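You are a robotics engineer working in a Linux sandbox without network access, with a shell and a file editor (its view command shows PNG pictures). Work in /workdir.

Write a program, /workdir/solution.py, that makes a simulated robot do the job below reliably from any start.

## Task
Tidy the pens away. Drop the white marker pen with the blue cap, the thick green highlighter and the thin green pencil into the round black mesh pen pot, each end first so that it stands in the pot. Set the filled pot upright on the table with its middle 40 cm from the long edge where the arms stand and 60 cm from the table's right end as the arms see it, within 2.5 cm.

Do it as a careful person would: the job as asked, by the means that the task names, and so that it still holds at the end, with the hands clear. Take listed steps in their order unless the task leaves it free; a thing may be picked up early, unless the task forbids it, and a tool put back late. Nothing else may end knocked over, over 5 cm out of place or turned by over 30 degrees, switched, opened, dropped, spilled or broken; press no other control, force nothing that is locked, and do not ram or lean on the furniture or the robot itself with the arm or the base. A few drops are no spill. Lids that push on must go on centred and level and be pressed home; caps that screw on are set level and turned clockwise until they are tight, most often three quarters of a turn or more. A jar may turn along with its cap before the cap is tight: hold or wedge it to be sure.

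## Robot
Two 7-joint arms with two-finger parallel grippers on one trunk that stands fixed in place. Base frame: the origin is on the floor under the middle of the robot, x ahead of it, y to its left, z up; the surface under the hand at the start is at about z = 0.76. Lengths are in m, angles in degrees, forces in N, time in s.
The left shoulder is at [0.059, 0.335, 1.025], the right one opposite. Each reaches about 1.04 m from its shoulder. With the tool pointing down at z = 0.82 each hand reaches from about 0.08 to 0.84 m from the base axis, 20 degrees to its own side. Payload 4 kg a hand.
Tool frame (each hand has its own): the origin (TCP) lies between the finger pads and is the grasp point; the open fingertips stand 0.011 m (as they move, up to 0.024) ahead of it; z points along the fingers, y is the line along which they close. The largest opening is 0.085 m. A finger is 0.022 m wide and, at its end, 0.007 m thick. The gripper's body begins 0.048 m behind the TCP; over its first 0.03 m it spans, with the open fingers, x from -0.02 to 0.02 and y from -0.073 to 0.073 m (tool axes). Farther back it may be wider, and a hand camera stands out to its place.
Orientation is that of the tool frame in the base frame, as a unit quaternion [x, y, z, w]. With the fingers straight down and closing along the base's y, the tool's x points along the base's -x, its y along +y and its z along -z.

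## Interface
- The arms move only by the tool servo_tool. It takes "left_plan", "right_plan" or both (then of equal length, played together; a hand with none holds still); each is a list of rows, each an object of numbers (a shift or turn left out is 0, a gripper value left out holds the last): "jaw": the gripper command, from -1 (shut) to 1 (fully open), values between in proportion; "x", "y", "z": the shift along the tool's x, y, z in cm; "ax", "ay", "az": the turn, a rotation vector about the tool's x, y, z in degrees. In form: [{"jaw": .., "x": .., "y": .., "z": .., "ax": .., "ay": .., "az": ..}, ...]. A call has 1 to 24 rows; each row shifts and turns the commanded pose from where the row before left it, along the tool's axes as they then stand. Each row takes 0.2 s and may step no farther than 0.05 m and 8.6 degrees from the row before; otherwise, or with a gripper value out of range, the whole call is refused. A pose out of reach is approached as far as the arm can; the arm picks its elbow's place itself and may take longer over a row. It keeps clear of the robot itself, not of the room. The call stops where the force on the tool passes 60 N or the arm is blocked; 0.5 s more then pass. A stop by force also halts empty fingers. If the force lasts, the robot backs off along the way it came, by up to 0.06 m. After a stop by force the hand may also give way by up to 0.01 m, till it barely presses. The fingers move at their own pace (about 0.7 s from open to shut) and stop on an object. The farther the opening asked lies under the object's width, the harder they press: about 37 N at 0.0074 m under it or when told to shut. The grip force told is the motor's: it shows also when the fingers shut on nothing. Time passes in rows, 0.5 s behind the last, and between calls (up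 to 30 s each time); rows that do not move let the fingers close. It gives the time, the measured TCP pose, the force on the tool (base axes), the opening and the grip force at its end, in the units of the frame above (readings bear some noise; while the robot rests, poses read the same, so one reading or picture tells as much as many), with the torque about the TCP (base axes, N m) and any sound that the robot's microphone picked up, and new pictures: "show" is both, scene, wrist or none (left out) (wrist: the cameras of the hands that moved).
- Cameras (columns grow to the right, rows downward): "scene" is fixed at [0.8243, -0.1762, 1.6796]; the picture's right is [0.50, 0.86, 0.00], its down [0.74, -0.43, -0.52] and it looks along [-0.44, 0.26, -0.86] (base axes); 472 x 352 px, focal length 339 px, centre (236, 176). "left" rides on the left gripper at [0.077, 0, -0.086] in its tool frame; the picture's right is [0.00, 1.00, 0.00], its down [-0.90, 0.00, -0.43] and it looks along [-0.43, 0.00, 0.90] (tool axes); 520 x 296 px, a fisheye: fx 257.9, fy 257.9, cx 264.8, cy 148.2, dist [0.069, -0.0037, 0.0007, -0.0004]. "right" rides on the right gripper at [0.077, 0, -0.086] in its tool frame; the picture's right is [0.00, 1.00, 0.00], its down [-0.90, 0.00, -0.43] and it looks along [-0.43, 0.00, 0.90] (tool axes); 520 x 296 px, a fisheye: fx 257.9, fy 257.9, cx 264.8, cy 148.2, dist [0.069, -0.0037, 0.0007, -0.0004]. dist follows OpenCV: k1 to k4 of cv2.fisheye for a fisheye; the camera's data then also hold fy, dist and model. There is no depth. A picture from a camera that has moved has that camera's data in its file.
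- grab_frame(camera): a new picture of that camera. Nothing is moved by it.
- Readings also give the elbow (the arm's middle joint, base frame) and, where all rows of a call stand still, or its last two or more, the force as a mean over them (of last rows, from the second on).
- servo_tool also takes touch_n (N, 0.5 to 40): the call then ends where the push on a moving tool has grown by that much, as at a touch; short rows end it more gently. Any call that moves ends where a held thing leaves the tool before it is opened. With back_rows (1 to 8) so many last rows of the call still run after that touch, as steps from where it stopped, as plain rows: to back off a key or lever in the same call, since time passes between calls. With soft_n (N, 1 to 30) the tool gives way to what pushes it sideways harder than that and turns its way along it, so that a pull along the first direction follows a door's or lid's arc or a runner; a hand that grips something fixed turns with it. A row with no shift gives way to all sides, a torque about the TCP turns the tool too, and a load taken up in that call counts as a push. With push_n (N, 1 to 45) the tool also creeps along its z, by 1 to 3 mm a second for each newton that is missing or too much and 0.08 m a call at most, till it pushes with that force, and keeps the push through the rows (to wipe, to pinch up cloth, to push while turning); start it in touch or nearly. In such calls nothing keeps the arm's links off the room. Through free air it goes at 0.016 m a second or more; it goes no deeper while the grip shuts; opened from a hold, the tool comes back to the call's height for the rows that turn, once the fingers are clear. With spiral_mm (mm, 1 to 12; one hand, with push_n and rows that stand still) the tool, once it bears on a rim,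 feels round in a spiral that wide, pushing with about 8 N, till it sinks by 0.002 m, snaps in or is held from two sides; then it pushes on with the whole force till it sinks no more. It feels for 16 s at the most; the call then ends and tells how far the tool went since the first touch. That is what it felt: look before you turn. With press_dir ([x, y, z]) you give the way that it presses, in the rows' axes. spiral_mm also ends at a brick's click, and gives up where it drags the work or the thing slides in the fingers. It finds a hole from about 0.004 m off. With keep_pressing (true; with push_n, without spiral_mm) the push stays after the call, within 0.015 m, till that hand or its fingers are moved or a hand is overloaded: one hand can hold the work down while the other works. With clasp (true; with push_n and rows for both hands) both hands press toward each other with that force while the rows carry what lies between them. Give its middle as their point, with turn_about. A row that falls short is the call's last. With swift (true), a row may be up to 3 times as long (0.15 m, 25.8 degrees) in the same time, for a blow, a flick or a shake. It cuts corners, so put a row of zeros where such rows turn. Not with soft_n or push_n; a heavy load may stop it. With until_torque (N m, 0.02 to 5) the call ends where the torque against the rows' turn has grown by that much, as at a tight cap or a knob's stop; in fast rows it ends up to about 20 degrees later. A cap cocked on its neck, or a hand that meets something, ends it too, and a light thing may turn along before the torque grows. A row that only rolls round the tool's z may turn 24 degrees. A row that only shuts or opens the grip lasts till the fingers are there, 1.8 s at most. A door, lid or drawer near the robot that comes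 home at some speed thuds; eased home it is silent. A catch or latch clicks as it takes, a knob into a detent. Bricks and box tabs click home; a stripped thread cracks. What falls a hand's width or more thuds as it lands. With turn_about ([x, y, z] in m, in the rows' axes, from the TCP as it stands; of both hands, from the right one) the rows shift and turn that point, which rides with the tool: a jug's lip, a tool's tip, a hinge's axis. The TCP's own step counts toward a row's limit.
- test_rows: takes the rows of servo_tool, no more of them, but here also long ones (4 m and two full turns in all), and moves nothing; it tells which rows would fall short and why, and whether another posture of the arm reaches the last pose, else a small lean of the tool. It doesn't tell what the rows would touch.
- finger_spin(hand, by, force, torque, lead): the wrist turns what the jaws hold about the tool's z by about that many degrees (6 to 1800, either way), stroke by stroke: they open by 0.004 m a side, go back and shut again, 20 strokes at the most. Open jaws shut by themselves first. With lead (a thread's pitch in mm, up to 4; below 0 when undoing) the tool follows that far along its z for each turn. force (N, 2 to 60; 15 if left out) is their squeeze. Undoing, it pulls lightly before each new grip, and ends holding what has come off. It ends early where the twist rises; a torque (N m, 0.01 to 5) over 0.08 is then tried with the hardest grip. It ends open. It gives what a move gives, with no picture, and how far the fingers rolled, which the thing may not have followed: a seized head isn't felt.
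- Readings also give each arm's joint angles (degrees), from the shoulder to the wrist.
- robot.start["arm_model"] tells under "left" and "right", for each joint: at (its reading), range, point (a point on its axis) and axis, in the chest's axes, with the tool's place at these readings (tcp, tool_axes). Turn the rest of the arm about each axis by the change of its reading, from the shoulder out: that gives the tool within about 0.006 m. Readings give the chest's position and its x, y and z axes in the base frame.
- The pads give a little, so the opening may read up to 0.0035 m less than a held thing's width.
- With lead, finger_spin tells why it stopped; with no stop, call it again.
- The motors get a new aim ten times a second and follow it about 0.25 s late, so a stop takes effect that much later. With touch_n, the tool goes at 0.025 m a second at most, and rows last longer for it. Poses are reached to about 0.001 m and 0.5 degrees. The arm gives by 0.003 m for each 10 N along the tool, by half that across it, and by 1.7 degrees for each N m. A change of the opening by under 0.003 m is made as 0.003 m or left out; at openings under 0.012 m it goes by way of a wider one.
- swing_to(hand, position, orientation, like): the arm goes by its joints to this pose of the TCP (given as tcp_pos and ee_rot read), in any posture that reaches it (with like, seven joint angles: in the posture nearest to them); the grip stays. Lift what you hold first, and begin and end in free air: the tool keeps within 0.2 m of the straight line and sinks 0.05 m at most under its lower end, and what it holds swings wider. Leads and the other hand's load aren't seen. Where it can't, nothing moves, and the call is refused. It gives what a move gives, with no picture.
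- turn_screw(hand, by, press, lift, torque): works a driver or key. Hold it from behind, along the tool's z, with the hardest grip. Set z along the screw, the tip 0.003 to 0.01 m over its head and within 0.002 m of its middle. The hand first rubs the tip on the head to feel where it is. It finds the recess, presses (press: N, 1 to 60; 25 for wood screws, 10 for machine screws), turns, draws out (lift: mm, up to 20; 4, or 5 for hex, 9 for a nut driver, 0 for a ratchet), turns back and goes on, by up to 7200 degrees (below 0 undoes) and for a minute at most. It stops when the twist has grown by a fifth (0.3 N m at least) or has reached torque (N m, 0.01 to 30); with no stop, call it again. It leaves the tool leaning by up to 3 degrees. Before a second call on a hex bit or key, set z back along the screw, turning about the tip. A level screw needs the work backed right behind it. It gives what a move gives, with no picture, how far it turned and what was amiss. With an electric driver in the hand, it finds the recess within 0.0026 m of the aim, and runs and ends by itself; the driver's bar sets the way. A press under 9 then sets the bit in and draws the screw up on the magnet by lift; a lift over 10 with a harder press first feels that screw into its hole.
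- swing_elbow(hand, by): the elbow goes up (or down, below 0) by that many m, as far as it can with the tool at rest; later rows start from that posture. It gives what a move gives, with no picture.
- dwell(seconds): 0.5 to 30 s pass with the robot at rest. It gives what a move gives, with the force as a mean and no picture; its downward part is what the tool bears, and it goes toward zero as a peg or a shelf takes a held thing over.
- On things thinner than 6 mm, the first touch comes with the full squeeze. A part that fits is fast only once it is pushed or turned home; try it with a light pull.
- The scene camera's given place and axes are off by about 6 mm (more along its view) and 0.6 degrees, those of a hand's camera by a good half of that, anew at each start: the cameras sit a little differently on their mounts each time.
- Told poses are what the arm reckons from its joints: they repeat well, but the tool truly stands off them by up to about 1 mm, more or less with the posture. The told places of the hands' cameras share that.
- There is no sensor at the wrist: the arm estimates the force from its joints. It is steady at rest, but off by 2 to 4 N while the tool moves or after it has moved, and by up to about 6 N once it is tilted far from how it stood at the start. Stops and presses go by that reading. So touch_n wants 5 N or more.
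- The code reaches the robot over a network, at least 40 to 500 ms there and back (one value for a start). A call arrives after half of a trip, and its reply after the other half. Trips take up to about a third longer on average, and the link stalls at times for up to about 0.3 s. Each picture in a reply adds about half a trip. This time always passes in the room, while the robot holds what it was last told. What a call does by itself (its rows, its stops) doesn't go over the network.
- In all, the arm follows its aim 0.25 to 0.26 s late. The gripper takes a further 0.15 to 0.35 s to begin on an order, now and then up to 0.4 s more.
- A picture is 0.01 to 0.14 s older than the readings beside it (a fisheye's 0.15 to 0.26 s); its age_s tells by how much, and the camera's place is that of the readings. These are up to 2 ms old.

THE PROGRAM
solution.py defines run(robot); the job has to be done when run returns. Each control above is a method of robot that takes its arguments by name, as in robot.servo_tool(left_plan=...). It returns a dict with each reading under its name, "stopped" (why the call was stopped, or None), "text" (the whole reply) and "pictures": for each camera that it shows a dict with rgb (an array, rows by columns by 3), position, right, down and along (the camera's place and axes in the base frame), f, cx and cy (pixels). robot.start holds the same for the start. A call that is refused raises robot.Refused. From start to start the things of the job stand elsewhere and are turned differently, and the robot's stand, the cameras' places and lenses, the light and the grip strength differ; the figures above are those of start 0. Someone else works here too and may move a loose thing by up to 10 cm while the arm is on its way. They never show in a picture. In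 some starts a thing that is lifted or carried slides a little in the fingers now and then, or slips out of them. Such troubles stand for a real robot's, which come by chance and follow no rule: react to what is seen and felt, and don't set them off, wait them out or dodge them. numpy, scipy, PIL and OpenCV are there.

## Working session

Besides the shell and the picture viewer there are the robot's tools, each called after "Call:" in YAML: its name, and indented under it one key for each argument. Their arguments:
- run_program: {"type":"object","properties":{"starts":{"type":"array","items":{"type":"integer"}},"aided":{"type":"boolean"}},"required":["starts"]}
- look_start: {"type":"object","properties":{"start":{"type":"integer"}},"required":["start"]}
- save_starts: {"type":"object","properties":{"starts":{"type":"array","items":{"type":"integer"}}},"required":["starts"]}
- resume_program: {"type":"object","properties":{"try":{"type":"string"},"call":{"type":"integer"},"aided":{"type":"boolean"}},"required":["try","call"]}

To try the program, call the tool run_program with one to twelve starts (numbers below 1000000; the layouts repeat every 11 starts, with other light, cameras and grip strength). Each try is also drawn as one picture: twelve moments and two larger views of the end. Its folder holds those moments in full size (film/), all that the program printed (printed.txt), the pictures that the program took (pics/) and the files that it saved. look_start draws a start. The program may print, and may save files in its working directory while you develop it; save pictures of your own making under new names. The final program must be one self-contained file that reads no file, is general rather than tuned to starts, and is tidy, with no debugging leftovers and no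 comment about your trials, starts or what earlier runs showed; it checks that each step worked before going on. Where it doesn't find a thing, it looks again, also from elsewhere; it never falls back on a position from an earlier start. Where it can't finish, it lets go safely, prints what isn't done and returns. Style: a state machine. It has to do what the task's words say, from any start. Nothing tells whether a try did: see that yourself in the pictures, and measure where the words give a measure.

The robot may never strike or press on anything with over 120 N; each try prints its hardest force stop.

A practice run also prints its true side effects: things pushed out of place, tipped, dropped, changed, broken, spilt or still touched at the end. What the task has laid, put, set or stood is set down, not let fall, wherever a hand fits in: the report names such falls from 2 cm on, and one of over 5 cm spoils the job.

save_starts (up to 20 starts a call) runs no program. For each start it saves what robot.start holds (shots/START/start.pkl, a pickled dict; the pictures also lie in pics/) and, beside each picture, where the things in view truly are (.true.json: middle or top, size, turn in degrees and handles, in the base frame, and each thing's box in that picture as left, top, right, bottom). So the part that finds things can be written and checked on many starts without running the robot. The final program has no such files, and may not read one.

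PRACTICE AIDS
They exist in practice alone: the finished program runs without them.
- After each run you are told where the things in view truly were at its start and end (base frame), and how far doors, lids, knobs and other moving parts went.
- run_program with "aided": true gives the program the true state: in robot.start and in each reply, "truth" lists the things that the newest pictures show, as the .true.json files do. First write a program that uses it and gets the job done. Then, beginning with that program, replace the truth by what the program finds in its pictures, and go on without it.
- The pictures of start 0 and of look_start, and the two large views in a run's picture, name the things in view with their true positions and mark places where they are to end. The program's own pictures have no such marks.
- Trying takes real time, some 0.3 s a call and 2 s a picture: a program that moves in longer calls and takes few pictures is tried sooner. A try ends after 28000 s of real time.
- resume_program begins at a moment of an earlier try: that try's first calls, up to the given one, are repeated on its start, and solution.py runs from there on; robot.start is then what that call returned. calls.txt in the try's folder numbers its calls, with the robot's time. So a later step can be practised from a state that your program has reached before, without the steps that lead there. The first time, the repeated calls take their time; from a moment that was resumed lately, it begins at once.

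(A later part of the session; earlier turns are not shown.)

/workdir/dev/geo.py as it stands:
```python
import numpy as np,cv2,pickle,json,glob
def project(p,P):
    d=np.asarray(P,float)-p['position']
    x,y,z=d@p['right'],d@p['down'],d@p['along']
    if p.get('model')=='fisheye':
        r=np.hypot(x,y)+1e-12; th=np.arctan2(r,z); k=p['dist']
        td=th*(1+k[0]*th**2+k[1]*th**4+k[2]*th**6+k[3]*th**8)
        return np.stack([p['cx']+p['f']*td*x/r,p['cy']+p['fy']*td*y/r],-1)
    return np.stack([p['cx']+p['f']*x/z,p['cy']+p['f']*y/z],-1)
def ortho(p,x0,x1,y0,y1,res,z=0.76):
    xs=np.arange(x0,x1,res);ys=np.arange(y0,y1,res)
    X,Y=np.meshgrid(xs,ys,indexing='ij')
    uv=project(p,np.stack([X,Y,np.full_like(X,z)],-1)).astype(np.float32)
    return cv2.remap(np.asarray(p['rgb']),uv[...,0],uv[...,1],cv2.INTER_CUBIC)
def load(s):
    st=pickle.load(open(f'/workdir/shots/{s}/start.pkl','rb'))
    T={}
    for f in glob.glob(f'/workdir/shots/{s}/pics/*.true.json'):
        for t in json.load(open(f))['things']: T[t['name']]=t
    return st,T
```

View /workdir/dev/o.png

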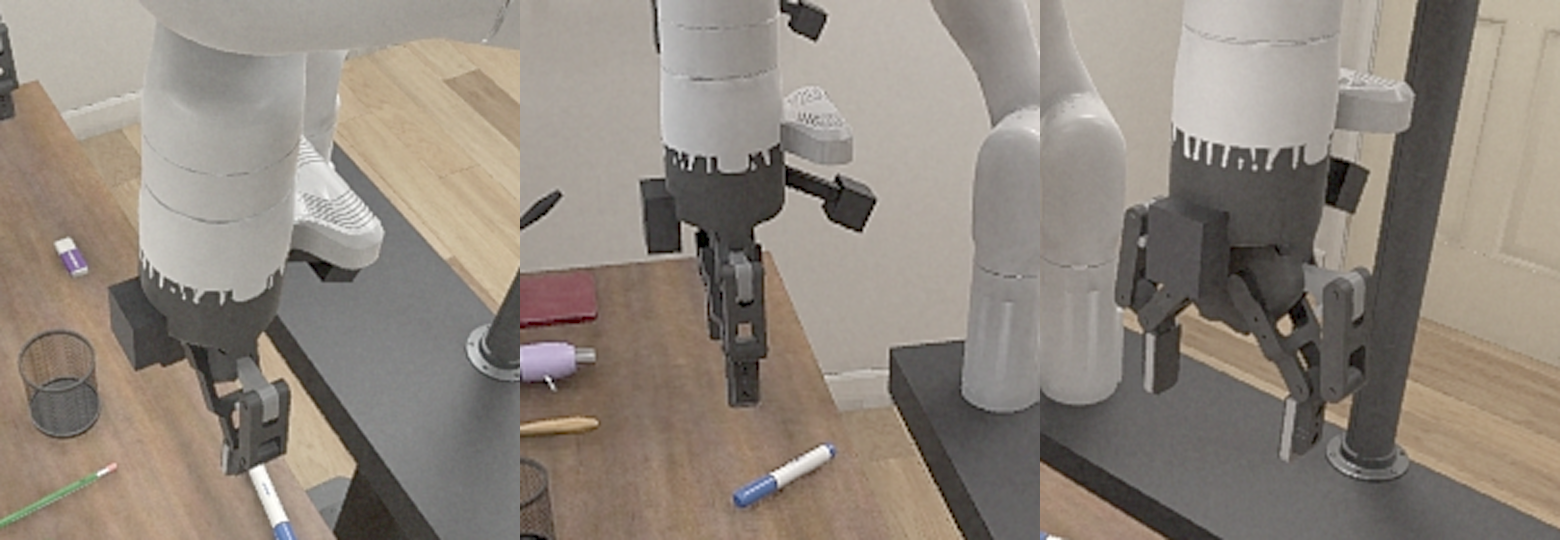

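```bash
cd /workdir; cat > dev/base.py <<'E'
import numpy as np, cv2, pickle, time
from scipy.spatial.transform import Rotation as Rot, Slerp
UP=np.array([0,0,1.])
def unit(v):
    v=np.asarray(v,float); return v/np.linalg.norm(v,axis=-1,keepdims=True)
def frame(yaw,pitch=0.):
    """camera looks toward yaw; pitch>0 tilts the fingers toward yaw"""
    return (Rot.from_euler('z',yaw,degrees=True)*Rot.from_euler('y',180-pitch,degrees=True)).as_matrix()
class Arm:
    def __init__(s,m,chest):
        P=np.array(m['point'])+chest;A=unit(m['axis']);s.P,s.A=P,A
        s.at=np.radians(m['at']);s.lim=np.radians(m['range']);s.tcp=np.array(m['tcp'])+chest
        s.R=Rot.from_matrix(np.array(m['tool_axes']).T).as_matrix()
    def fk(s,q):
        q=np.atleast_2d(q);n=len(q);R=np.tile(np.eye(3),(n,1,1));t=np.zeros((n,3));Ps=[];As=[]
        for j in range(7):
            Ps.append(R@s.P[j]+t);As.append(R@s.A[j])
            R=R@Rot.from_rotvec((q[:,j]-s.at[j])[:,None]*s.A[j]).as_matrix()
            t=Ps[-1]-R@s.P[j]
        return R@s.tcp+t,R@s.R,np.stack(Ps,1),np.stack(As,1)
    def ik(s,p,R,q,it=40):
        q=np.array(q,float)
        for i in range(it):
            pp,RR,P,A=s.fk(q)
            e=np.hstack([p-pp,0.3*Rot.from_matrix(R@RR.transpose(0,2,1)).as_rotvec()])
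            J=np.concatenate([np.cross(A,pp[:,None]-P),0.3*A],2).transpose(0,2,1)
            dq=(J.transpose(0,2,1)@np.linalg.solve(J@J.transpose(0,2,1)+1e-3*np.eye(6),e[...,None]))[...,0]
            dq*=np.minimum(1,0.5/(np.abs(dq).max(1,keepdims=True)+1e-9))
            q=np.clip(q+dq,s.lim[:,0]+.05,s.lim[:,1]-.05)
        return q,np.linalg.norm(e,axis=1)
class Bot:
    def __init__(s,robot):
        s.r=robot;s.st=dict(robot.start);s.arm={h:Arm(robot.start['arm_model'][h],np.array(robot.start['chest position'])) for h in('left','right')}
        s.log=[]
    def up(s,r):
        s.st.update(r);return r
    def pose(s,h): return np.array(s.st[h+'_tcp_pos']),Rot.from_quat(s.st[h+'_ee_rot']).as_matrix()
    def q(s,h): return np.radians(s.st[h+'_joint angles'])
    def rows(s,h,p,R,jaw=None,step=0.04,turn=8.):
        p0,R0=s.pose(h);w=Rot.from_matrix(R0.T@R).as_rotvec()
        n=int(max(1,np.ceil(np.linalg.norm(p-p0)/step),np.ceil(np.degrees(np.linalg.norm(w))/turn)))
        out=[]
        for i in range(n):
            Ri=R0@Rot.from_rotvec(w*i/n).as_matrix();d=Ri.T@(p-p0)/n*100;a=np.degrees(w/n)
            row=dict(x=d[0],y=d[1],z=d[2],ax=a[0],ay=a[1],az=a[2])
            if jaw is not None: row['jaw']=jaw
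            out.append({k:float(v) for k,v in row.items()})
        return out
    def move(s,h,p,R,jaw=None,step=0.04,**kw):
        rows=s.rows(h,np.asarray(p,float),R,jaw,step)
        for i in range(0,len(rows),24):
            r=s.up(s.r.servo_tool(**{h+'_plan':rows[i:i+24]},**kw))
            if r['stopped']: print('stopped',r['stopped']);break
        return r
    def jaw(s,h,j,**kw): return s.up(s.r.servo_tool(**{h+'_plan':[{'jaw':float(j)}]},**kw))
    def swing(s,h,p,R,like=None):
        kw={} if like is None else {'like':[float(v) for v in np.degrees(like)]}
        return s.up(s.r.swing_to(hand=h,position=[float(v) for v in p],orientation=[float(v) for v in Rot.from_matrix(R).as_quat()],**kw))
    def snap(s,c,tag=''):
        r=s.up(s.r.grab_frame(camera=c));p=r['pictures'][c]
        s.log.append(dict(tag=tag,cam=c,pic=p,truth=r.get('truth'),st={k:v for k,v in s.st.items() if k not in('pictures','truth','text','arm_model')}));return p
    def save(s): pickle.dump(s.log,open('log.pkl','wb'))
def cam_pose(c,yaw,look):
    """TCP pose that puts the hand camera at c, looking 'look' degrees ahead of straight down"""
    R=frame(yaw,look-25.5);return np.array(c)-R@[0.077,0,-0.086],R
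E
cat > dev/e1.py <<'E'
def run(robot):
    b=Bot(robot)
    p,R=cam_pose([0.33,-0.55,1.2],0,0)
    rows=b.rows('right',p,R)
    r=robot.test_rows(right_plan=rows);print('TEST',{k:v for k,v in r.items() if k!='pictures'})
    r=robot.test_rows(right_plan=[{'x':-60.,'az':90.},{'az':120.}]);print('TEST',r['text'])
    r=b.swing('right',p,R);print('SWING',r['text']);print(p,Rot.from_matrix(R).as_quat())
    b.snap('right','corner');print(b.st['text'][:300], b.st.keys())
    b.swing('left',*cam_pose([0.40,0.35,1.2],0,0));print(b.st['t']);b.snap('left','L');print(b.st['t'])
    b.swing('right',*cam_pose([0.60,-0.5,1.2],0,0));b.snap('right','R2')
    b.swing('right',*cam_pose([0.35,-0.1,1.2],0,0));b.snap('right','R3')
    b.swing('right',*cam_pose([0.62,-0.1,1.2],0,0));b.snap('right','R4')
    b.swing('right',*cam_pose([0.45,-0.1,1.0],0,0));b.snap('right','R5')
    b.swing('right',[0.45,-0.1,1.0],frame(0));
    b.swing('left',[0.45,0.18,1.0],frame(-90,70));print(b.st['text']);b.snap('left','gr')
    r=b.jaw('right',-1);print(r['text']);b.snap('left','gr2');b.snap('right','shut')
    for j in (-0.8,-0.5,0,0.5): print(j,b.jaw('right',j)['right_grip_width'],b.st['t'])
    b.snap('scene')
    b.save()
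E
cat dev/base.py dev/e1.py > solution.py
```

```text
(no output)
```

Call:
run_program:
  starts: [1]
  aided: true

```text
start 1: the program crashed; ended at 19 s after 7 calls; force stops 0; side effects: none; picture: runs/003_start1/film.png
truly, at the start (base frame, m): marker pen middle [0.314, -0.04, 0.769], turned -78.0 degrees; pen pot middle [0.418, -0.165, 0.809], turned -27.0 degrees; highlighter middle [0.434, -0.05, 0.768], turned 43.0 degrees; pencil middle [0.472, 0.311, 0.764], turned -87.0 degrees; craft table top [0.645, 0.2, 0.76], turned -90.0 degrees; ink roller middle [0.567, -0.27, 0.767], turned -90.0 degrees; eraser middle [0.32, -0.31, 0.766], turned -90.0 degrees; rubber roller middle [0.635, -0.27, 0.776], turned to 1.8 degrees (shut 0.0, open 360.0); craft heat tool middle [0.596, -0.385, 0.785], turned -90.0 degrees; heat tool switch middle [0.655, -0.386, 0.815], turned to -12.0 degrees (shut -12.0, open 12.0)
truly, at the end (base frame, m): marker pen middle [0.314, -0.04, 0.769], turned -78.0 degrees; pen pot middle [0.418, -0.165, 0.809], turned -27.0 degrees; highlighter middle [0.434, -0.05, 0.768], turned 43.0 degrees; pencil middle [0.472, 0.311, 0.764], turned -87.0 degrees; craft table top [0.645, 0.2, 0.76], turned -90.0 degrees; embosser lever middle [0.567, -0.59, 0.875], turned to -0.0 degrees (shut 0.0, open 33.0); blue ink pad middle [0.595, 0.308, 0.768], turned -59.0 degrees; embosser die middle [0.61, -0.59, 0.783], slid to -0.0 (shut 0.0, open 0.008); seal embosser middle [0.587, -0.59, 0.803], turned -90.0 degrees; blank white card middle [0.575, 0.525, 0.761], its own corners [[0.503, 0.575, 0.76], [0.508, 0.467, 0.76], [0.648, 0.475, 0.76], [0.642, 0.582, 0.76]], 100% lying open; white card with a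 blue corner middle [0.589, 0.176, 0.761], its own corners [[0.52, 0.231, 0.76], [0.519, 0.123, 0.76], [0.659, 0.122, 0.76], [0.659, 0.23, 0.76]], 100% lying open; eraser middle [0.32, -0.31, 0.766], turned -90.0 degrees; blue ink pad lid middle [0.684, 0.351, 0.767], turned -64.0 degrees; craft heat tool middle [0.596, -0.385, 0.785], turned -90.0 degrees; heat tool switch middle [0.655, -0.386, 0.815], turned to -12.0 degrees (shut -12.0, open 12.0); blending tool for blue ink middle [0.603, 0.094, 0.773], turned -84.0 degrees
truly, parts that move: rubber roller turns from 0 (shut) to 360 (open) degrees: 1.8 at the start, 1.8 to 1.8 on the way, 1.8 at the end; heat tool switch turns from -12 (shut) to 12 (open) degrees: -12 at the start, -12 to -12 on the way, -12 at the end; embosser lever turns from 0 (shut) to 33 (open) degrees: -0 at the start, -0 to -0 on the way, -0 at the end; embosser die slides from 0 (shut) to 8 (open) mm: -0 at the start, -0 to -0 on the way, -0 at the end
0.386, 0.815], 'moves': 'turns', 'axis': [0.0, -1.0, -0.01], 'pivot': [0.655, -0.386, 0.812], 'now': -12.0, 'shut_open': [-12.0, 12.0]}]}
TEST right hand would fall short: row 1, 2 (row 1: joint 4, 6 at its end (1 is at the shoulder); short by 0.337 m and 50.0 degrees; no clear posture reaches the last pose from here)
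SWING t: 15.1
left_tcp_pos: [0.3561, 0.1215, 1.1467]
left_ee_rot: [0.0, 1.0, 0.0, 0.0]
left_contact_force: [0.5, 1.4, 0.4]
left_ft_torque: [-0.18, 0.02, 0.02]
left_grip_width: 0.0852
left_grip_force: 0.0
left_joint angles: [16.4, 7.7, -22.0, 80.4, 2.9, 92.6, 141.9]
left_elbow: [0.113, 0.3202, 1.442]
right_tcp_pos: [0.3622, -0.5503, 1.0888]
right_ee_rot: [0.0, 0.975, 0.001, -0.221]
right_contact_force: [2.1, -0.9, 1.4]
right_ft_torque: [0.17, 0.2, 0.16]
right_grip_width: 0.0852
right_grip_force: 0.0
right_joint angles: [4.4, 30.9, 55.5, 73.7, -5.8, 104.7, -129.9]
right_elbow: [0.281, -0.321, 1.383]
chest position: [-0.0, -0.0, 1.0248]
chest axes: [[1.0, 0.0, 0.0], [0.0, 1.0, 0.0], [0.0, 0.0, 1.0]]
[ 0.36247511 -0.55        1.08922831] [ 0.          0.97534232  0.         -0.22069744]
taken dict_keys(['stopped', 'text', 't', 'left_tcp_pos', 'left_ee_rot', 'left_contact_force', 'left_ft_torque', 'left_grip_width', 'left_grip_force', 'left_joint angles', 'left_elbow', 'right_tcp_pos', 'right_ee_rot', 'right_contact_force', 'right_ft_torque', 'right_grip_width', 'right_grip_force', 'right_joint angles', 'right_elbow', 'chest position', 'chest axes', 'truth', 'pictures', 'arm_model', 'taken'])
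18.4
18.4
Traceback (most recent call last):
  File "solution.py", line 75, in run
    b.swing('right',*cam_pose([0.60,-0.5,1.2],0,0));b.snap('right','R2')
    ~~~~~~~^^^^^^^^^^^^^^^^^^^^^^^^^^^^^^^^^^^^^^^^
  File "solution.py", line 58, in swing
    return s.up(s.r.swing_to(hand=h,position=[float(v) for v in p],orientation=[float(v) for v in Rot.from_matrix(R).as_quat()],**kw))
                ~~~~~~~~~~~~^^^^^^^^^^^^^^^^^^^^^^^^^^^^^^^^^^^^^^^^^^^^^^^^^^^^^^^^^^^^^^^^^^^^^^^^^^^^^^^^^^^^^^^^^^^^^^^^^^^^^^^^^
Refused: it found no way there; nothing moved
```

```bash
cd /workdir; cat > dev/e1.py <<'E'
def go(b,h,p,R,**kw):
    p0,R0=b.pose(h);q=b.q(h)[None]
    sl=Slerp([0,1],Rot.from_matrix([R0,R]))
    for t in np.linspace(0,1,20): q,e=b.arm[h].ik(p0+(np.array(p)-p0)*t,sl(t).as_matrix(),q,4)
    t0=b.st['t'];r=b.move(h,p,R,**kw);p1,R1=b.pose(h)
    print(h,np.round(p,3),'err',np.round((p1-p)*1000,1),round(np.degrees(Rot.from_matrix(R1.T@R).magnitude()),2),'dt',round(b.st['t']-t0,1),'\n  q',b.st[h+'_joint angles'],'\n  m',np.round(np.degrees(q[0]),1).tolist(),np.round(e,3), 'fk err',np.round(1000*(b.arm[h].fk(b.q(h))[0][0]-p1),1))
def run(robot):
    b=Bot(robot)
    go(b,'right',*cam_pose([0.40,-0.55,1.2],-90,10));b.snap('right','corner')
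    go(b,'left',*cam_pose([0.40,0.25,1.2],30,0));b.snap('left','L')
    go(b,'right',*cam_pose([0.60,-0.55,1.2],-90,10));b.snap('right','R2')
    go(b,'right',*cam_pose([0.45,-0.1,1.2],-90,0));b.snap('right','R3')
    go(b,'right',*cam_pose([0.62,-0.1,1.2],0,0));b.snap('right','R4')
    go(b,'right',*cam_pose([0.40,-0.1,1.02],0,0));b.snap('right','R5')
    go(b,'right',[0.45,-0.1,1.0],frame(0));
    go(b,'left',[0.45,0.2,1.05],frame(90,0))
    go(b,'left',[0.45,0.2,1.05],frame(180,0))
    go(b,'left',[0.45,0.2,1.05],frame(270,0))
    go(b,'left',[0.45,0.08,1.1],frame(-90,65));b.snap('left','gr')
    r=b.jaw('right',-1);b.snap('left','gr2');b.snap('right','shut')
    for j in (-0.8,-0.5,0,0.5): print(j,b.jaw('right',j)['right_grip_width'],b.st['t'])
    go(b,'right',[0.45,-0.1,1.0],frame(-90));b.jaw('right',-0.5);b.snap('left','gr3')
    b.snap('scene')
    b.save()
E
cat dev/base.py dev/e1.py > solution.py
cat > dev/show.py <<'E'
import sys,pickle,numpy as np,cv2
L=pickle.load(open(sys.argv[1],'rb'))
idx=eval(sys.argv[2]) if len(sys.argv)>2 else range(len(L))
ncol=int(sys.argv[3]) if len(sys.argv)>3 else 3
sc=float(sys.argv[4]) if len(sys.argv)>4 else 1
ims=[]
for i in idx:
    im=np.array(L[i]['pic']['rgb']);p=np.zeros((296,520,3),np.uint8)
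    if im.shape[0]>296: im=cv2.resize(im,(397,296))
    p[:,:im.shape[1]]=im;p=cv2.resize(p,None,fx=sc,fy=sc,interpolation=cv2.INTER_CUBIC);cv2.putText(p,f"{i} {L[i]['tag']}",(3,14),0,0.5,(255,255,0),1);ims.append(p)
while len(ims)%ncol: ims.append(ims[0]*0)
cv2.imwrite('/workdir/dev/o.png',np.vstack([np.hstack(ims[i:i+ncol]) for i in range(0,len(ims),ncol)])[...,::-1])
E
```

```text
(no output)
```

Call:
run_program:
  starts: [1]
  aided: true

```text
start 1: the program ran to its end; ended at 47 s after 29 calls; force stops 0; side effects: none; picture: runs/004_start1/film.png
truly, at the start (base frame, m): marker pen middle [0.314, -0.04, 0.769], turned -78.0 degrees; pen pot middle [0.418, -0.165, 0.809], turned -27.0 degrees; highlighter middle [0.434, -0.05, 0.768], turned 43.0 degrees; pencil middle [0.472, 0.311, 0.764], turned -87.0 degrees; craft table top [0.645, 0.2, 0.76], turned -90.0 degrees; ink roller middle [0.567, -0.27, 0.767], turned -90.0 degrees; eraser middle [0.32, -0.31, 0.766], turned -90.0 degrees; rubber roller middle [0.635, -0.27, 0.776], turned to 1.8 degrees (shut 0.0, open 360.0); craft heat tool middle [0.596, -0.385, 0.785], turned -90.0 degrees; heat tool switch middle [0.655, -0.386, 0.815], turned to -12.0 degrees (shut -12.0, open 12.0)
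truly, at the end (base frame, m): marker pen middle [0.314, -0.04, 0.769], turned -78.0 degrees; pen pot middle [0.418, -0.165, 0.809], turned -27.0 degrees; highlighter middle [0.434, -0.05, 0.768], turned 43.0 degrees; pencil middle [0.472, 0.311, 0.764], turned -87.0 degrees; craft table top [0.645, 0.2, 0.76], turned -90.0 degrees; ink roller middle [0.567, -0.27, 0.767], turned -90.0 degrees; rubber roller middle [0.635, -0.27, 0.776], turned to 1.8 degrees (shut 0.0, open 360.0); eraser middle [0.32, -0.31, 0.766], turned -90.0 degrees; blending tool for blue ink middle [0.603, 0.094, 0.773], turned -84.0 degrees; blue foam pad middle [0.642, 0.099, 0.779], turned -84.0 degrees; white card with a blue corner middle [0.589, 0.176, 0.761], its own corners [[0.52, 0.231, 0.76], [0.519, 0.123, 0.76], [0.659, 0.122, 0.76], [0.659, 0.23, 0.76]], 100% lying open; craft heat tool middle [0.596, -0.385, 0.785], turned -90.0 degrees; heat tool switch middle [0.655, -0.386, 0.815], turned to -12.0 degrees (shut -12.0, open 12.0); rubber stamp middle [0.805, -0.1, 0.772], turned -76.0 degrees; blue ink pad middle [0.595, 0.308, 0.768], turned -59.0 degrees; star stamp middle [0.805, -0.19, 0.772], turned -117.0 degrees
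truly, parts that move: rubber roller turns from 0 (shut) to 360 (open) degrees: 1.8 at the start, 1.8 to 1.8 on the way, 1.8 at the end; heat tool switch turns from -12 (shut) to 12 (open) degrees: -12 at the start, -12 to -12 on the way, -12 at the end; embosser lever turns from 0 (shut) to 33 (open) degrees: -0 at the start, -0 to -0 on the way, -0 at the end; embosser die slides from 0 (shut) to 8 (open) mm: -0 at the start, -0 to -0 on the way, -0 at the end
right [ 0.4   -0.601  1.097] err [ 0.4 -0.5  0.2] 0.36 dt 3.1 
  q [-58.7, 26.7, -21.5, 66.5, -2.9, 98.4, 128.2] 
  m [-59.5, 26.7, -23.0, 66.7, -2.1, 98.1, 127.7] [0.] fk err [-0.   0.6 -0.2]
left [0.428 0.266 1.089] err [-0.1  0.6  0.1] 0.19 dt 2.1 
  q [-6.1, 24.5, -8.9, 73.2, -10.2, 104.1, 146.9] 
  m [-5.6, 24.5, -8.3, 73.1, -10.3, 104.2, 146.8] [0.] fk err [-0.2 -0.5 -0.5]
right [ 0.6   -0.601  1.097] err [-20.6   1.3  -2.1] 0.17 dt 2.5 
  q [-36.9, 53.1, -18.8, 16.7, 1.1, 118.1, 114.9] 
  m [-34.2, 58.2, -18.2, 4.9, 1.5, 114.1, 114.2] [0.071] fk err [-0.2 -0.4  0.1]
right [ 0.45  -0.132  1.089] err [ 0.1 -1.  -1.3] 0.49 dt 4.5 
  q [-16.5, 14.7, -33.4, 89.8, -17.0, 71.2, 78.9] 
  m [-16.7, 15.0, -33.8, 89.5, -17.1, 71.6, 78.9] [0.] fk err [ 0.5 -0.2  0.2]
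right [ 0.652 -0.1    1.089] err [-84.  -12.5  -0.8] 36.64 dt 3.6 
  q [6.3, 52.6, -31.1, 25.2, 1.1, 117.6, 115.1] 
  m [21.1, 72.2, -21.9, 4.9, 13.7, 114.1, 160.3] [0.183] fk err [-0.5  0.3 -0.2]
right [ 0.432 -0.1    0.909] err [ 0.9 -0.3 -0.7] 0.41 dt 2.4 
  q [5.2, 47.4, -37.5, 76.0, 11.8, 84.9, 139.1] 
  m [5.1, 47.4, -37.4, 76.0, 11.4, 85.0, 139.3] [0.] fk err [0.3 0.1 0.1]
right [ 0.45 -0.1   1.  ] err [ 0.  -0.6 -0.1] 0.32 dt 1.9 
  q [4.6, 27.0, -39.3, 86.7, 17.3, 72.7, 133.8] 
  m [5.0, 26.8, -38.9, 86.8, 17.3, 72.5, 134.0] [0.] fk err [-0.3  0.3 -0.2]
left [0.45 0.2  1.05] err [-0.6 -0.2  0.5] 0.11 dt 2.7 
  q [16.7, 14.4, -2.0, 89.0, 0.5, 76.5, 71.2] 
  m [17.4, 14.5, -1.1, 88.9, 0.3, 76.6, 71.5] [0.] fk err [ 0.2  0.3 -0.3]
left [0.45 0.2  1.05] err [-0.2  0.2  0.1] 0.38 dt 3.2 
  q [26.5, 14.4, 10.6, 89.1, -2.4, 76.9, -15.8] 
  m [27.2, 14.4, 11.7, 89.2, -2.9, 76.7, -15.2] [0.] fk err [-0.2  0.4  0.1]
left [0.45 0.2  1.05] err [ 0.2 -0.2  0.2] 0.11 dt 3.3 
  q [38.6, 14.8, 26.7, 89.7, -6.8, 76.9, -101.1] 
  m [37.1, 14.8, 24.8, 89.6, -6.3, 77.0, -101.6] [0.] fk err [-0.  -0.1  0.3]
left [0.45 0.08 1.1 ] err [0.1 0.9 0.7] 0.21 dt 2.6 
  q [10.4, 20.0, 20.0, 108.2, -70.6, 85.4, -51.6] 
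  m [11.4, 20.0, 21.0, 108.3, -70.8, 85.4, -51.3] [0.] fk err [-0.1  0.2 -0.1]
-0.8 0.008 36.5
-0.5 0.0208 37.9
0 0.0428 39.5
0.5 0.064 41.2
right [ 0.45 -0.1   1.  ] err [-0.3 -0.4 -1.5] 0.23 dt 3.1 
  q [17.6, 23.3, -18.8, 87.4, 7.9, 70.7, 52.5] 
  m [17.8, 23.2, -18.4, 87.3, 7.6, 70.7, 52.7] [0.] fk err [ 0.1 -0.   0.4]
```

```bash
cd /workdir; ls runs/004_start1; python3 dev/show.py runs/004_start1/log.pkl
```

```text
calls.txt
film
film.png
log.pkl
pics
printed.txt
solution.py
```

View /workdir/dev/o.png

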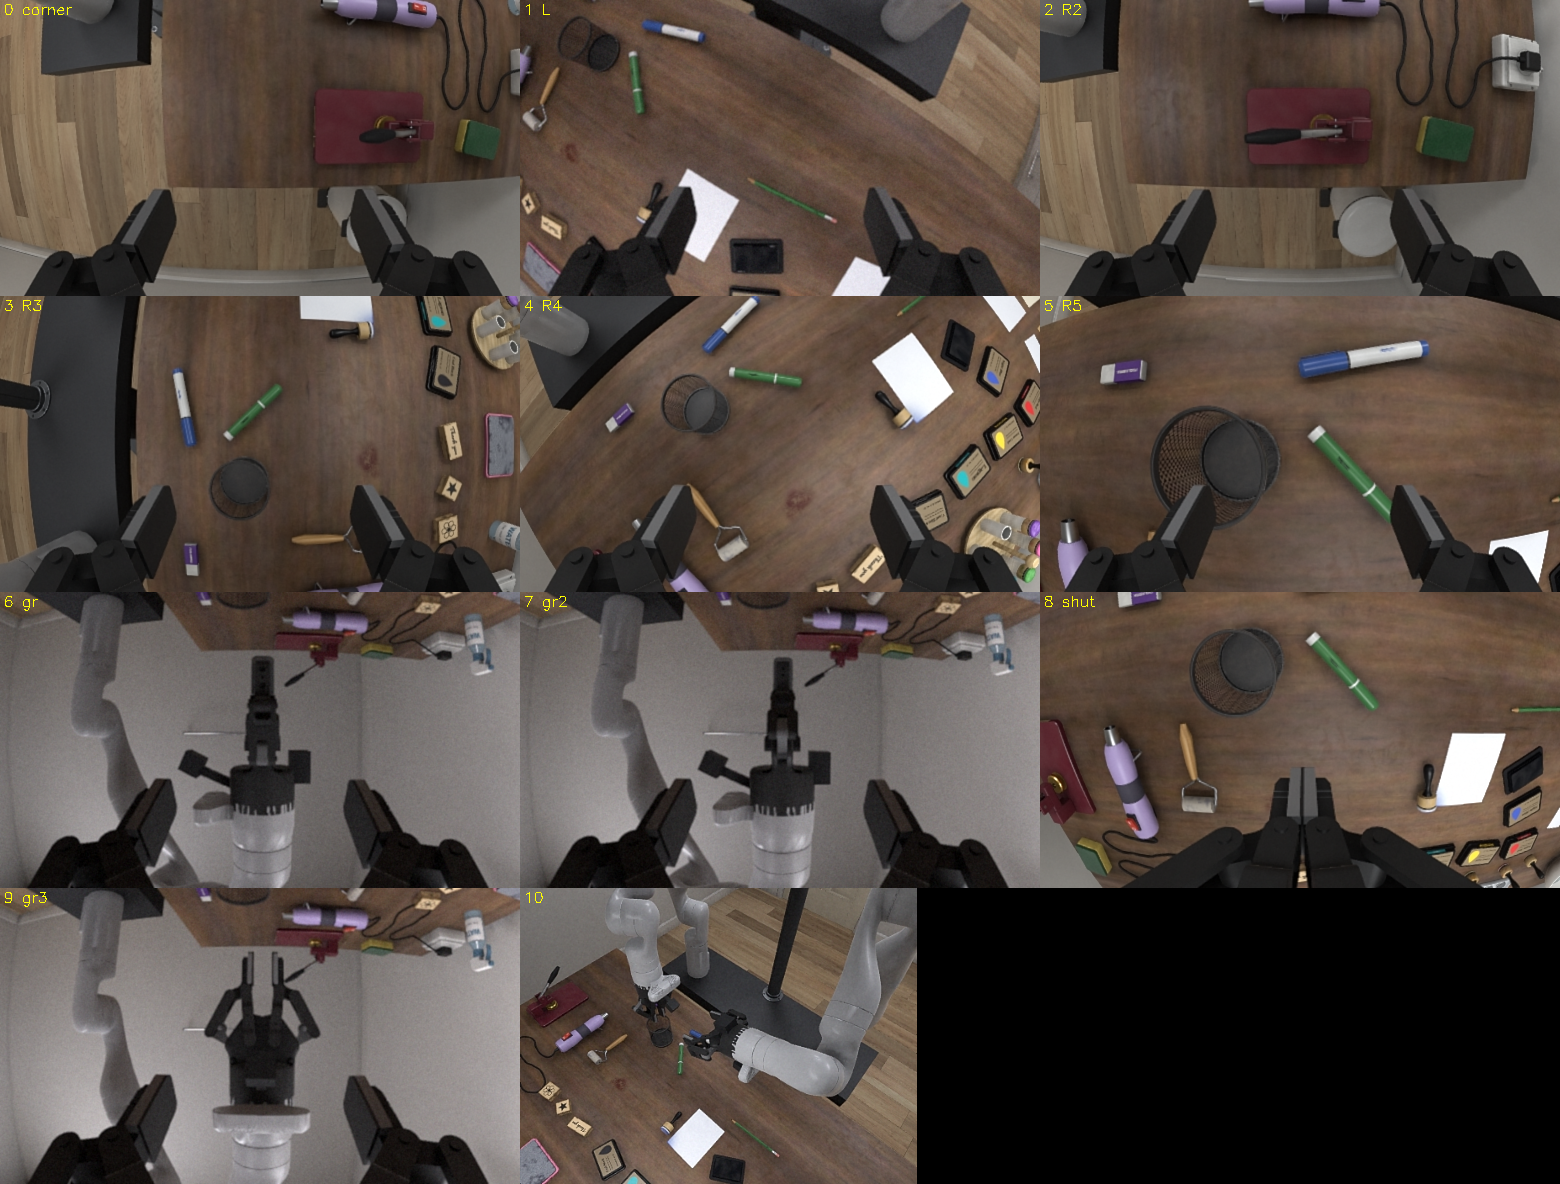

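```bash
cd /workdir/dev; cat > g1.py <<'E'
from geo import *
from scipy.spatial.transform import Rotation as Rot
L=pickle.load(open('/workdir/runs/004_start1/log.pkl','rb'))
out=[]
for i,ax in((7,0),(9,1)):
    e=L[i];p=np.array(e['st']['right_tcp_pos']);R=Rot.from_quat(e['st']['right_ee_rot']).as_matrix()
    a=np.arange(-0.12,0.12,0.0004);z=np.arange(-0.22,0.05,0.0004)
    Z,A=np.meshgrid(z,a,indexing='ij');P=p+A[...,None]*R[:,ax]+Z[...,None]*R[:,2]
    uv=project(e['pic'],P).astype(np.float32);o=cv2.remap(np.asarray(e['pic']['rgb']),uv[...,0],uv[...,1],cv2.INTER_CUBIC)
    o=(255*(o/255.)**0.55).astype(np.uint8)
    for v in np.arange(-0.12,0.12,0.02):
        k=int(round((v+0.12)/0.0004));o[::4,k]=(0,255,0);cv2.putText(o,f'{v*1000:.0f}',(k,12),0,0.4,(255,255,0))
    for v in np.arange(-0.22,0.05,0.02):
        k=int(round((v+0.22)/0.0004));o[k,::4]=(0,255,0);cv2.putText(o,f'{v*1000:.0f}',(0,k),0,0.4,(255,255,0))
    out.append(o)
cv2.imwrite('o.png',np.hstack(out)[...,::-1])
E
python3 g1.py
```

```text
(no output)
```

View /workdir/dev/o.png

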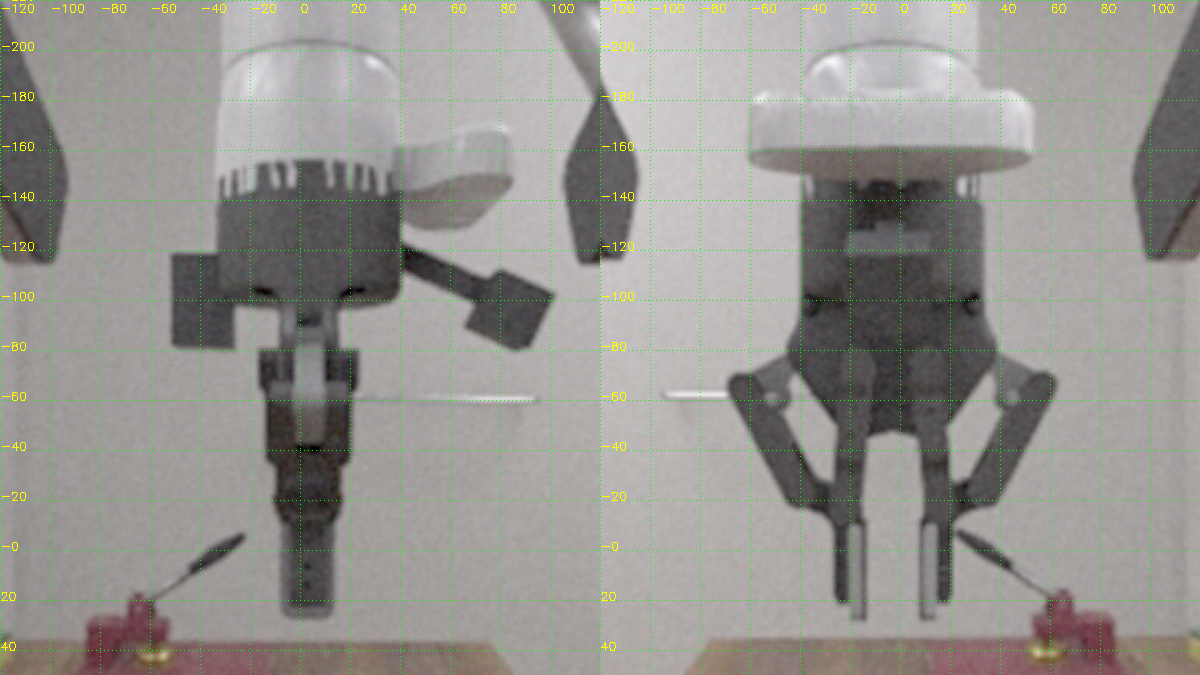

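```bash
cd /workdir/dev; cat > p1_kin.py <<'E'
"""Drop three pens into the pen pot, then set the pot on its spot on the table.

Everything is found with the two hand cameras. One hand works while the other watches the pot.
Lengths are in metres and angles in radians, unless a name or a comment says otherwise.
"""
from dataclasses import dataclass, field
from itertools import product

import cv2
import numpy as np
from scipy.optimize import least_squares
from scipy.spatial.transform import Rotation

TABLE_Z = 0.76
GOAL_FROM_EDGE, GOAL_FROM_END = 0.40, 0.60
POT_RADIUS, POT_INNER, POT_HEIGHT, POT_FLOOR = 0.040, 0.037, 0.098, 0.005
MAX_OPENING = 0.085
FINGERTIP, HALF_PAD = 0.024, 0.011
CAMERA_AT, CAMERA_PITCH = np.array([0.077, 0.0, -0.086]), np.radians(25.5)
HANDS = ("right", "left")
OTHER = {"right": "left", "left": "right"}
SIDE = {"right": -1.0, "left": 1.0}
UP = np.array([0.0, 0.0, 1.0])
FINGERS_DOWN = np.diag([-1.0, 1.0, -1.0])


# ---------------------------------------------------------------- geometry

def norm(v):
    return np.sqrt((np.asarray(v) ** 2).sum(-1))


def unit(v):
    return np.asarray(v, float) / (norm(v)[..., None] + 1e-12)


def level(azimuth):
    """Horizontal unit vectors."""
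    return np.stack([np.cos(azimuth), np.sin(azimuth), np.zeros_like(azimuth)], -1)


def at_height(xy, z):
    xy = np.asarray(xy, float)[..., :2]
    return np.concatenate([xy, np.broadcast_to(z, xy.shape[:-1])[..., None]], -1)


def turn(rotvec):
    """Rotation matrices of rotation vectors."""
    rotvec = np.array(rotvec, float)
    return Rotation.from_rotvec(rotvec.reshape(-1, 3)).as_matrix().reshape(rotvec.shape[:-1] + (3, 3))


def apply(matrix, v):
    return (matrix @ np.asarray(v, float)[..., None])[..., 0]


def transposed(matrix):
    return np.swapaxes(matrix, -1, -2)


def wrapped(angle):
    return (angle + np.pi) % (2 * np.pi) - np.pi


def combinations(*values):
    """Every combination of the values, as one flat array for each argument."""
    return [grid.ravel() for grid in np.meshgrid(*values, indexing="ij")]


def segment_distance(points, a, b):
    share = np.clip(((points - a) * (b - a)).sum(-1) / ((b - a) ** 2).sum(-1), 0, 1)
    return norm(points - a - share[..., None] * (b - a))


# A pose is [x, y, z, tilt about x, tilt about y, yaw]. Blending two poses keeps the fingers pointing
# downward, and the yaw can be wound either way round the dead zone of the last joint.

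def axes_of(pose):
    return turn(pose[..., 3:] * [1, 1, 0]) @ turn(pose[..., 3:] * [0, 0, 1]) @ FINGERS_DOWN


def make_pose(position, axes):
    fingers = axes[..., 2]
    hinge = np.cross(-UP, fingers)
    tilt = unit(hinge) * np.arctan2(norm(hinge), -fingers[..., 2])[..., None]
    rest = turn(-tilt) @ axes @ FINGERS_DOWN
    yaw = np.arctan2(rest[..., 1, 0], rest[..., 0, 0])
    return np.concatenate([position, tilt[..., :2], yaw[..., None]], -1)


def facing(yaw, pitch):
    """Tool axes with the camera facing along yaw and the fingers swung toward it by pitch."""
    yaw, pitch = np.asarray(yaw, float), np.asarray(pitch, float)
    return turn(yaw[..., None] * UP) @ turn(pitch[..., None] * [0, -1, 0]) @ FINGERS_DOWN


def shifted(pose, shift):
    moved = np.array(pose)
    moved[..., :3] += shift
    return moved


def camera_pose(position, yaw, look):
    """The pose that puts the hand camera at position, looking ahead of straight down by look."""
    axes = facing(yaw, look - CAMERA_PITCH)
    return make_pose(position - apply(axes, CAMERA_AT), axes)


# ---------------------------------------------------------------- the robot's shape and joints

FINGER_BALLS = 10


def hand_balls(opening):
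    """The hand as balls [x, y, z, radius] in the tool frame; the pads come first."""
    half = opening / 2
    drop = 0.013 * (opening / MAX_OPENING) ** 2.5
    pad = [(x, half + 0.006, z - drop, 0.007) for x in (-0.005, 0.005) for z in (0.018, 0.005)]
    pad.append((0, half + 0.007, -0.009 - drop, 0.012))
    links = [(0, half + 0.018, -0.027 - drop, 0.019), (0, 0.5 * half + 0.038, -0.046 - drop, 0.019),
             (0, 0.2 * half + 0.050, -0.066, 0.020), (0, 0.014, -0.068, 0.024), (0, 0.020, -0.092, 0.028),
             (0.062, 0.028, -0.152, 0.026)]
    paired = [(x, side * y, z, r) for x, y, z, r in pad + links for side in (-1, 1)]
    single = [(-0.042, 0, -0.100, 0.029), (0.082, 0, -0.097, 0.023), (0, 0, -0.125, 0.042), (0, 0, -0.165, 0.043),
              (0, 0, -0.210, 0.045), (0, 0, -0.260, 0.048), (0, 0, -0.310, 0.052)]
    return np.array(paired + single)


def place_balls(balls, position, axes):
    """Centres in the base frame of balls that ride on the tool."""
    return position[..., None, :] + balls[:, :3] @ transposed(axes)


class Arm:
    """Kinematics of one arm, for many postures at once."""

    LINK_RADIUS = 0.055

    def __init__(self, model, chest, chest_axes):
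        self.points = np.array(model["point"]) @ chest_axes + chest
        self.axes = unit(model["axis"]) @ chest_axes
        self.tcp = np.array(model["tcp"]) @ chest_axes + chest
        self.tool = Rotation.from_matrix((np.array(model["tool_axes"]) @ chest_axes).T).as_matrix()
        self.reading = np.radians(model["at"])
        self.limits = np.radians(model["range"])
        self.limits[3, 0] = np.radians(10)  # short of the stretched elbow
        self.cross = np.array([np.cross(np.eye(3), axis) for axis in self.axes])

    def forward(self, joints):
        """Tool position and axes, and each joint's point and axis."""
        rot, shift = np.eye(3), np.zeros(joints.shape[:-1] + (3,))
        points, axes = [], []
        for j in range(7):
            angle = (joints[..., j] - self.reading[j])[..., None, None]
            points.append(rot @ self.points[j] + shift)
            rot = rot @ (np.eye(3) + np.sin(angle) * self.cross[j]
                         + (1 - np.cos(angle)) * (self.cross[j] @ self.cross[j]))
            axes.append(rot @ self.axes[j])
            shift = points[-1] - rot @ self.points[j]
        return rot @ self.tcp + shift, rot @ self.tool, np.stack(points, -2), np.stack(axes, -2)

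    def track(self, joints, paths):
        """Joint angles along paths of poses, moving least as the arm does, and each path's worst miss."""
        wanted = axes_of(paths)
        joints = np.broadcast_to(joints, (len(paths), 7))
        course, worst = [], np.zeros(len(paths))
        for step in range(paths.shape[1]):
            for _ in range(3):
                tcp, tool, points, axes = self.forward(joints)
                twist = 0.5 * np.cross(transposed(tool), transposed(wanted[:, step])).sum(1)
                error = np.hstack([paths[:, step, :3] - tcp, 0.3 * twist])
                jacobian = np.concatenate([np.cross(axes, tcp[:, None] - points), 0.3 * axes], -1)
                gram = transposed(jacobian) @ jacobian + 2e-4 * np.eye(6)
                change = (jacobian @ np.linalg.solve(gram, error[..., None]))[..., 0]
                joints = joints + np.clip(change, -0.3, 0.3)
            worst = np.maximum(worst, norm(error))
            course.append(joints)
        return np.stack(course, 1), worst

    def slack(self, joints):
        """How far the nearest joint is from its end."""
        return np.minimum(joints - self.limits[:, 0], self.limits[:, 1] - joints).min(-1)

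    def link_centres(self, joints):
        """Ball centres along the upper arm and the forearm."""
        points = self.forward(joints)[2]
        shoulder, elbow, wrist = points[..., 1, :], points[..., 3, :], points[..., 5, :]
        upper = [shoulder + share * (elbow - shoulder) for share in (0.25, 0.5, 0.75, 1.0)]
        return np.stack(upper + [elbow + share * (wrist - elbow) for share in (0.25, 0.5, 0.75)], -2)


class Halted(Exception):
    """A move was stopped or fell short, or no move could be planned."""


class Body:
    """The robot: its latest readings, and moves along planned ways."""

    def __init__(self, robot):
        self.robot = robot
        self.now = dict(robot.start)
        chest, axes = np.array(self.now["chest position"]), np.array(self.now["chest axes"])
        self.arms = {hand: Arm(self.now["arm_model"][hand], chest, axes) for hand in HANDS}

    def pose(self, hand):
        axes = Rotation.from_quat(self.now[f"{hand}_ee_rot"]).as_matrix()
        return make_pose(np.array(self.now[f"{hand}_tcp_pos"]), axes)

    def joints(self, hand):
        return np.radians(self.now[f"{hand}_joint angles"])

    def opening(self, hand):
        return self.now[f"{hand}_grip_width"]

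    def balls(self, hand):
        """Centres and radii of the whole arm as it stands."""
        pose, balls = self.pose(hand), hand_balls(self.opening(hand))
        links = self.arms[hand].link_centres(self.joints(hand))
        return (np.vstack([place_balls(balls, pose[:3], axes_of(pose)), links]),
                np.concatenate([balls[:, 3], np.full(len(links), Arm.LINK_RADIUS)]))

    def send(self, hand, rows, **options):
        """Plays the rows; returns why they were stopped, or None."""
        for first in range(0, len(rows), 24):
            reply = self.robot.servo_tool(**{f"{hand}_plan": rows[first:first + 24]}, **options)
            self.now.update(reply)
            if reply["stopped"]:
                return reply["stopped"]
        return None

    def rows(self, hand, waypoints, step):
        """Rows from the present pose through the waypoints, none longer than step."""
        poses = [self.pose(hand)]
        for waypoint in np.atleast_2d(waypoints):
            change = waypoint - poses[-1]
            angle = norm(change[3:5]) + abs(change[5])
            count = int(max(norm(change[:3]) / step, angle / min(0.14, 8 * step))) + 1
            poses += list(poses[-1] + change * np.arange(1, count + 1)[:, None] / count)
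        poses = np.array(poses)
        back = transposed(axes_of(poses[:-1]))
        shifts = 100 * apply(back, np.diff(poses[:, :3], axis=0))
        turns = Rotation.from_matrix(back @ axes_of(poses[1:])).as_rotvec(degrees=True)
        return [dict(zip(("x", "y", "z", "ax", "ay", "az"), map(float, row))) for row in np.hstack([shifts, turns])]

    def follow(self, hand, waypoints, step=0.04):
        """Moves through waypoints whose yaw is wound as planned."""
        waypoints = np.array(np.atleast_2d(waypoints))
        stopped = self.send(hand, self.rows(hand, waypoints, step) + [{}])
        miss = self.pose(hand) - waypoints[-1]
        if stopped or norm(miss[:3]) > 0.008 or norm(miss[3:5]) + abs(wrapped(miss[5])) > 0.06:
            raise Halted(f"{hand} hand: {stopped or 'the move fell short'}")

    def near(self, hand, pose):
        """The pose with its yaw wound nearest to the hand's."""
        yaw = self.pose(hand)[5]
        return np.append(pose[:5], yaw + wrapped(pose[5] - yaw))

    def move(self, hand, pose, step=0.04):
        self.follow(hand, self.near(hand, pose), step)

    def feel_to(self, hand, pose, step, force=6.0):
        """Moves slowly toward the pose; tells whether something was touched on the way."""
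        return self.send(hand, self.rows(hand, self.near(hand, pose), step), touch_n=force) is not None

    def grip(self, hand, opening):
        jaw = float(np.clip(2 * opening / MAX_OPENING - 1, -1, 1))
        self.send(hand, [{"jaw": jaw}, {}])
E
cat > logger.py <<'E'


import pickle as _pk
class _Logger:
    def __init__(s, robot):
        s._r = robot; s.start = robot.start; s.Refused = robot.Refused; s.log = []; s.st = dict(robot.start); s.tag = ''
        s.truth = {t['name']: t for t in robot.start.get('truth') or []}
    def __getattr__(s, name):
        def call(**kw):
            r = getattr(s._r, name)(**kw)
            s.st.update({k: v for k, v in r.items() if k not in ('pictures', 'truth')})
            for t in r.get('truth') or []: s.truth[t['name']] = t
            if r.get('stopped'): print('   [stopped %.1f]' % s.st['t'], r['stopped'][:200])
            for c, p in (r.get('pictures') or {}).items():
                s.log.append(dict(tag='%s %s %.0f' % (s.tag, c[0], s.st['t']), cam=c, pic=p, truth={t['name']: t for t in r.get('truth') or []},
                                  st={k: v for k, v in s.st.items() if k not in ('pictures', 'truth', 'text')}))
            return r
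        return call
_run = run
def run(robot):
    lg = _Logger(robot)
    try: _run(lg)
    finally: _pk.dump(lg.log, open('log.pkl', 'wb'))
E
cat > k1.py <<'E'
exec(open('p1_kin.py').read())
import pickle,time
np.set_printoptions(precision=1,suppress=True,linewidth=150)
class R: pass
for s in range(20):
    r=R();r.start=pickle.load(open(f'/workdir/shots/{s}/start.pkl','rb'));b=Body(r)
    print(s,np.degrees(b.joints('right')),np.degrees(b.joints('left')))
E
python3 k1.py
```

```text
0 [ 31.7   9.3  -6.2  72.6   1.   98.3 142.3] [-11.5  17.7 -29.   82.3   8.6  82.1 162.5]
1 [-17.1  17.7 -52.7  87.8  14.1  81.5 143.6] [ 16.4   7.6 -22.   80.4   2.9  92.6 141.9]
2 [-36.8  25.9 -84.4  86.1  25.8  91.  133.4] [ 13.6  20.9 -24.4  78.1   8.6  82.8 142.3]
3 [  30.5   27.6   68.7   77.9  -25.6   91.2 -144.8] [ 28.3  10.3 -11.9  75.7   2.2  94.2 140.1]
4 [-39.2  18.4 -76.3  86.   17.8  89.5 143.4] [ -8.2  20.3 -48.8  81.9  15.2  84.5 139.8]
5 [ -4.   14.9 -36.8  79.7   8.9  88.2 147.9] [  6.6  14.4 -24.   78.6   5.8  88.3 150. ]
6 [-16.9  17.8 -52.6  88.   14.2  81.3 143.3] [-13.   14.8 -46.8  77.3  10.7  92.3 147.6]
7 [-36.9  22.9 -81.6  83.   22.6  93.3 137.3] [  3.8  16.1 -29.1  81.9   7.8  84.  147.2]
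8 [-49.4  32.5 -87.3  86.7  32.5  91.3 143.4] [  8.2  18.2 -28.5  71.6   8.6  92.4 144.9]
9 [ -5.1  11.6 -33.1  78.1   6.3  92.1 152.8] [-12.3  11.8 -41.   80.3   7.7  90.6 152. ]
10 [-31.6  30.6 -70.8  80.3  28.8  88.8 143. ] [  0.1  19.1 -37.6  81.9  11.5  82.9 142.6]
11 [  1.5  16.8 -33.5  78.    9.2  88.  145.7] [-11.3  10.  -36.9  83.8   6.1  88.1 154.9]
12 [-10.1  13.7 -42.   76.    9.1  93.8 149.5] [ 13.3  18.8 -22.5  75.3   7.1  87.3 144.9]
13 [-27.2  18.2 -64.8  84.9  16.6  87.2 142.5] [  1.   15.7 -32.9  76.3   8.5  90.4 147.2]
14 [118.1 -37.4  75.3  89.7  36.5  99.1 140.2] [ 47.4  13.9   8.6  73.2  -2.1  93.1 140.9]
15 [-34.8  18.7 -71.8  88.3  17.8  85.9 142.6] [-12.4  17.9 -48.4  86.8  13.4  81.3 143.4]
16 [-24.3  17.6 -61.5  84.2  15.4  87.2 143.2] [ 12.3  19.6 -25.6  71.5   8.3  90.7 143.4]
17 [-13.5  16.  -48.3  81.6  11.9  87.7 145.8] [-27.1  23.  -71.1  85.5  21.7  86.8 136.2]
18 [-38.1  28.6 -72.9  83.5  27.5  87.7 146. ] [  5.4  19.4 -32.2  79.5  10.2  83.9 142.9]
19 [-40.3  30.  -78.7  80.6  29.4  92.5 144.8] [ 32.1  11.6  -8.7  70.9   1.8  97.6 139.6]
```

```bash
cd /workdir/dev; cat > e2.py <<'E'

HOME = np.radians([-25, 8, 0, 88, 0, 84, 90])
def way(b, hand, goal):
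    s=b.pose(hand); g=b.near(hand,goal); g2=g.copy(); g2[5]-=np.sign(g[5]-s[5])*2*np.pi
    G=np.array([g,g2]); t=np.linspace(0,1,21)[None,1:,None]
    q,e=b.arms[hand].track(b.joints(hand), s+(G[:,None]-s)*t)
    sl=b.arms[hand].slack(q).min(1)-100*e
    i=np.argmax(sl); b.follow(hand,G[i]); print(hand,np.round(goal[:3],2),'slack',np.round(np.degrees(sl)),b.now[hand+'_joint angles'],np.round(np.degrees(q[i,-1])),b.now['t'])
def home(b,hand):
    p,R,_,_=b.arms[hand].forward(HOME)
    try:
        b.now.update(b.robot.swing_to(hand=hand,position=p.tolist(),orientation=Rotation.from_matrix(R).as_quat().tolist(),like=np.degrees(HOME).tolist()))
    except b.robot.Refused as e: print('REFUSED',e)
    print('home',hand,b.now[hand+'_joint angles'],b.now['t'])
def run(robot):
    b=Body(robot)
    for h in HANDS: home(b,h)
    V={'right':[((0.38,-0.60,1.16),-90,12),((0.50,-0.22,1.16),-90,0),((0.62,-0.12,1.12),-170,5),((0.36,-0.10,1.12),-25,15)],
       'left':[((0.45,0.36,1.16),90,0),((0.52,0.10,1.16),90,0),((0.62,0.10,1.12),170,5),((0.36,0.14,1.12),25,15)]}
    for h in HANDS:
        for c,y,l in V[h]:
            try: way(b,h,camera_pose(np.array(c),np.radians(y),np.radians(l)))
            except Halted as e: print('HALT',e)
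            robot.grab_frame(camera=h)
        home(b,h)
E
cat p1_kin.py e2.py logger.py > ../solution.py
```

```text
(no output)
```

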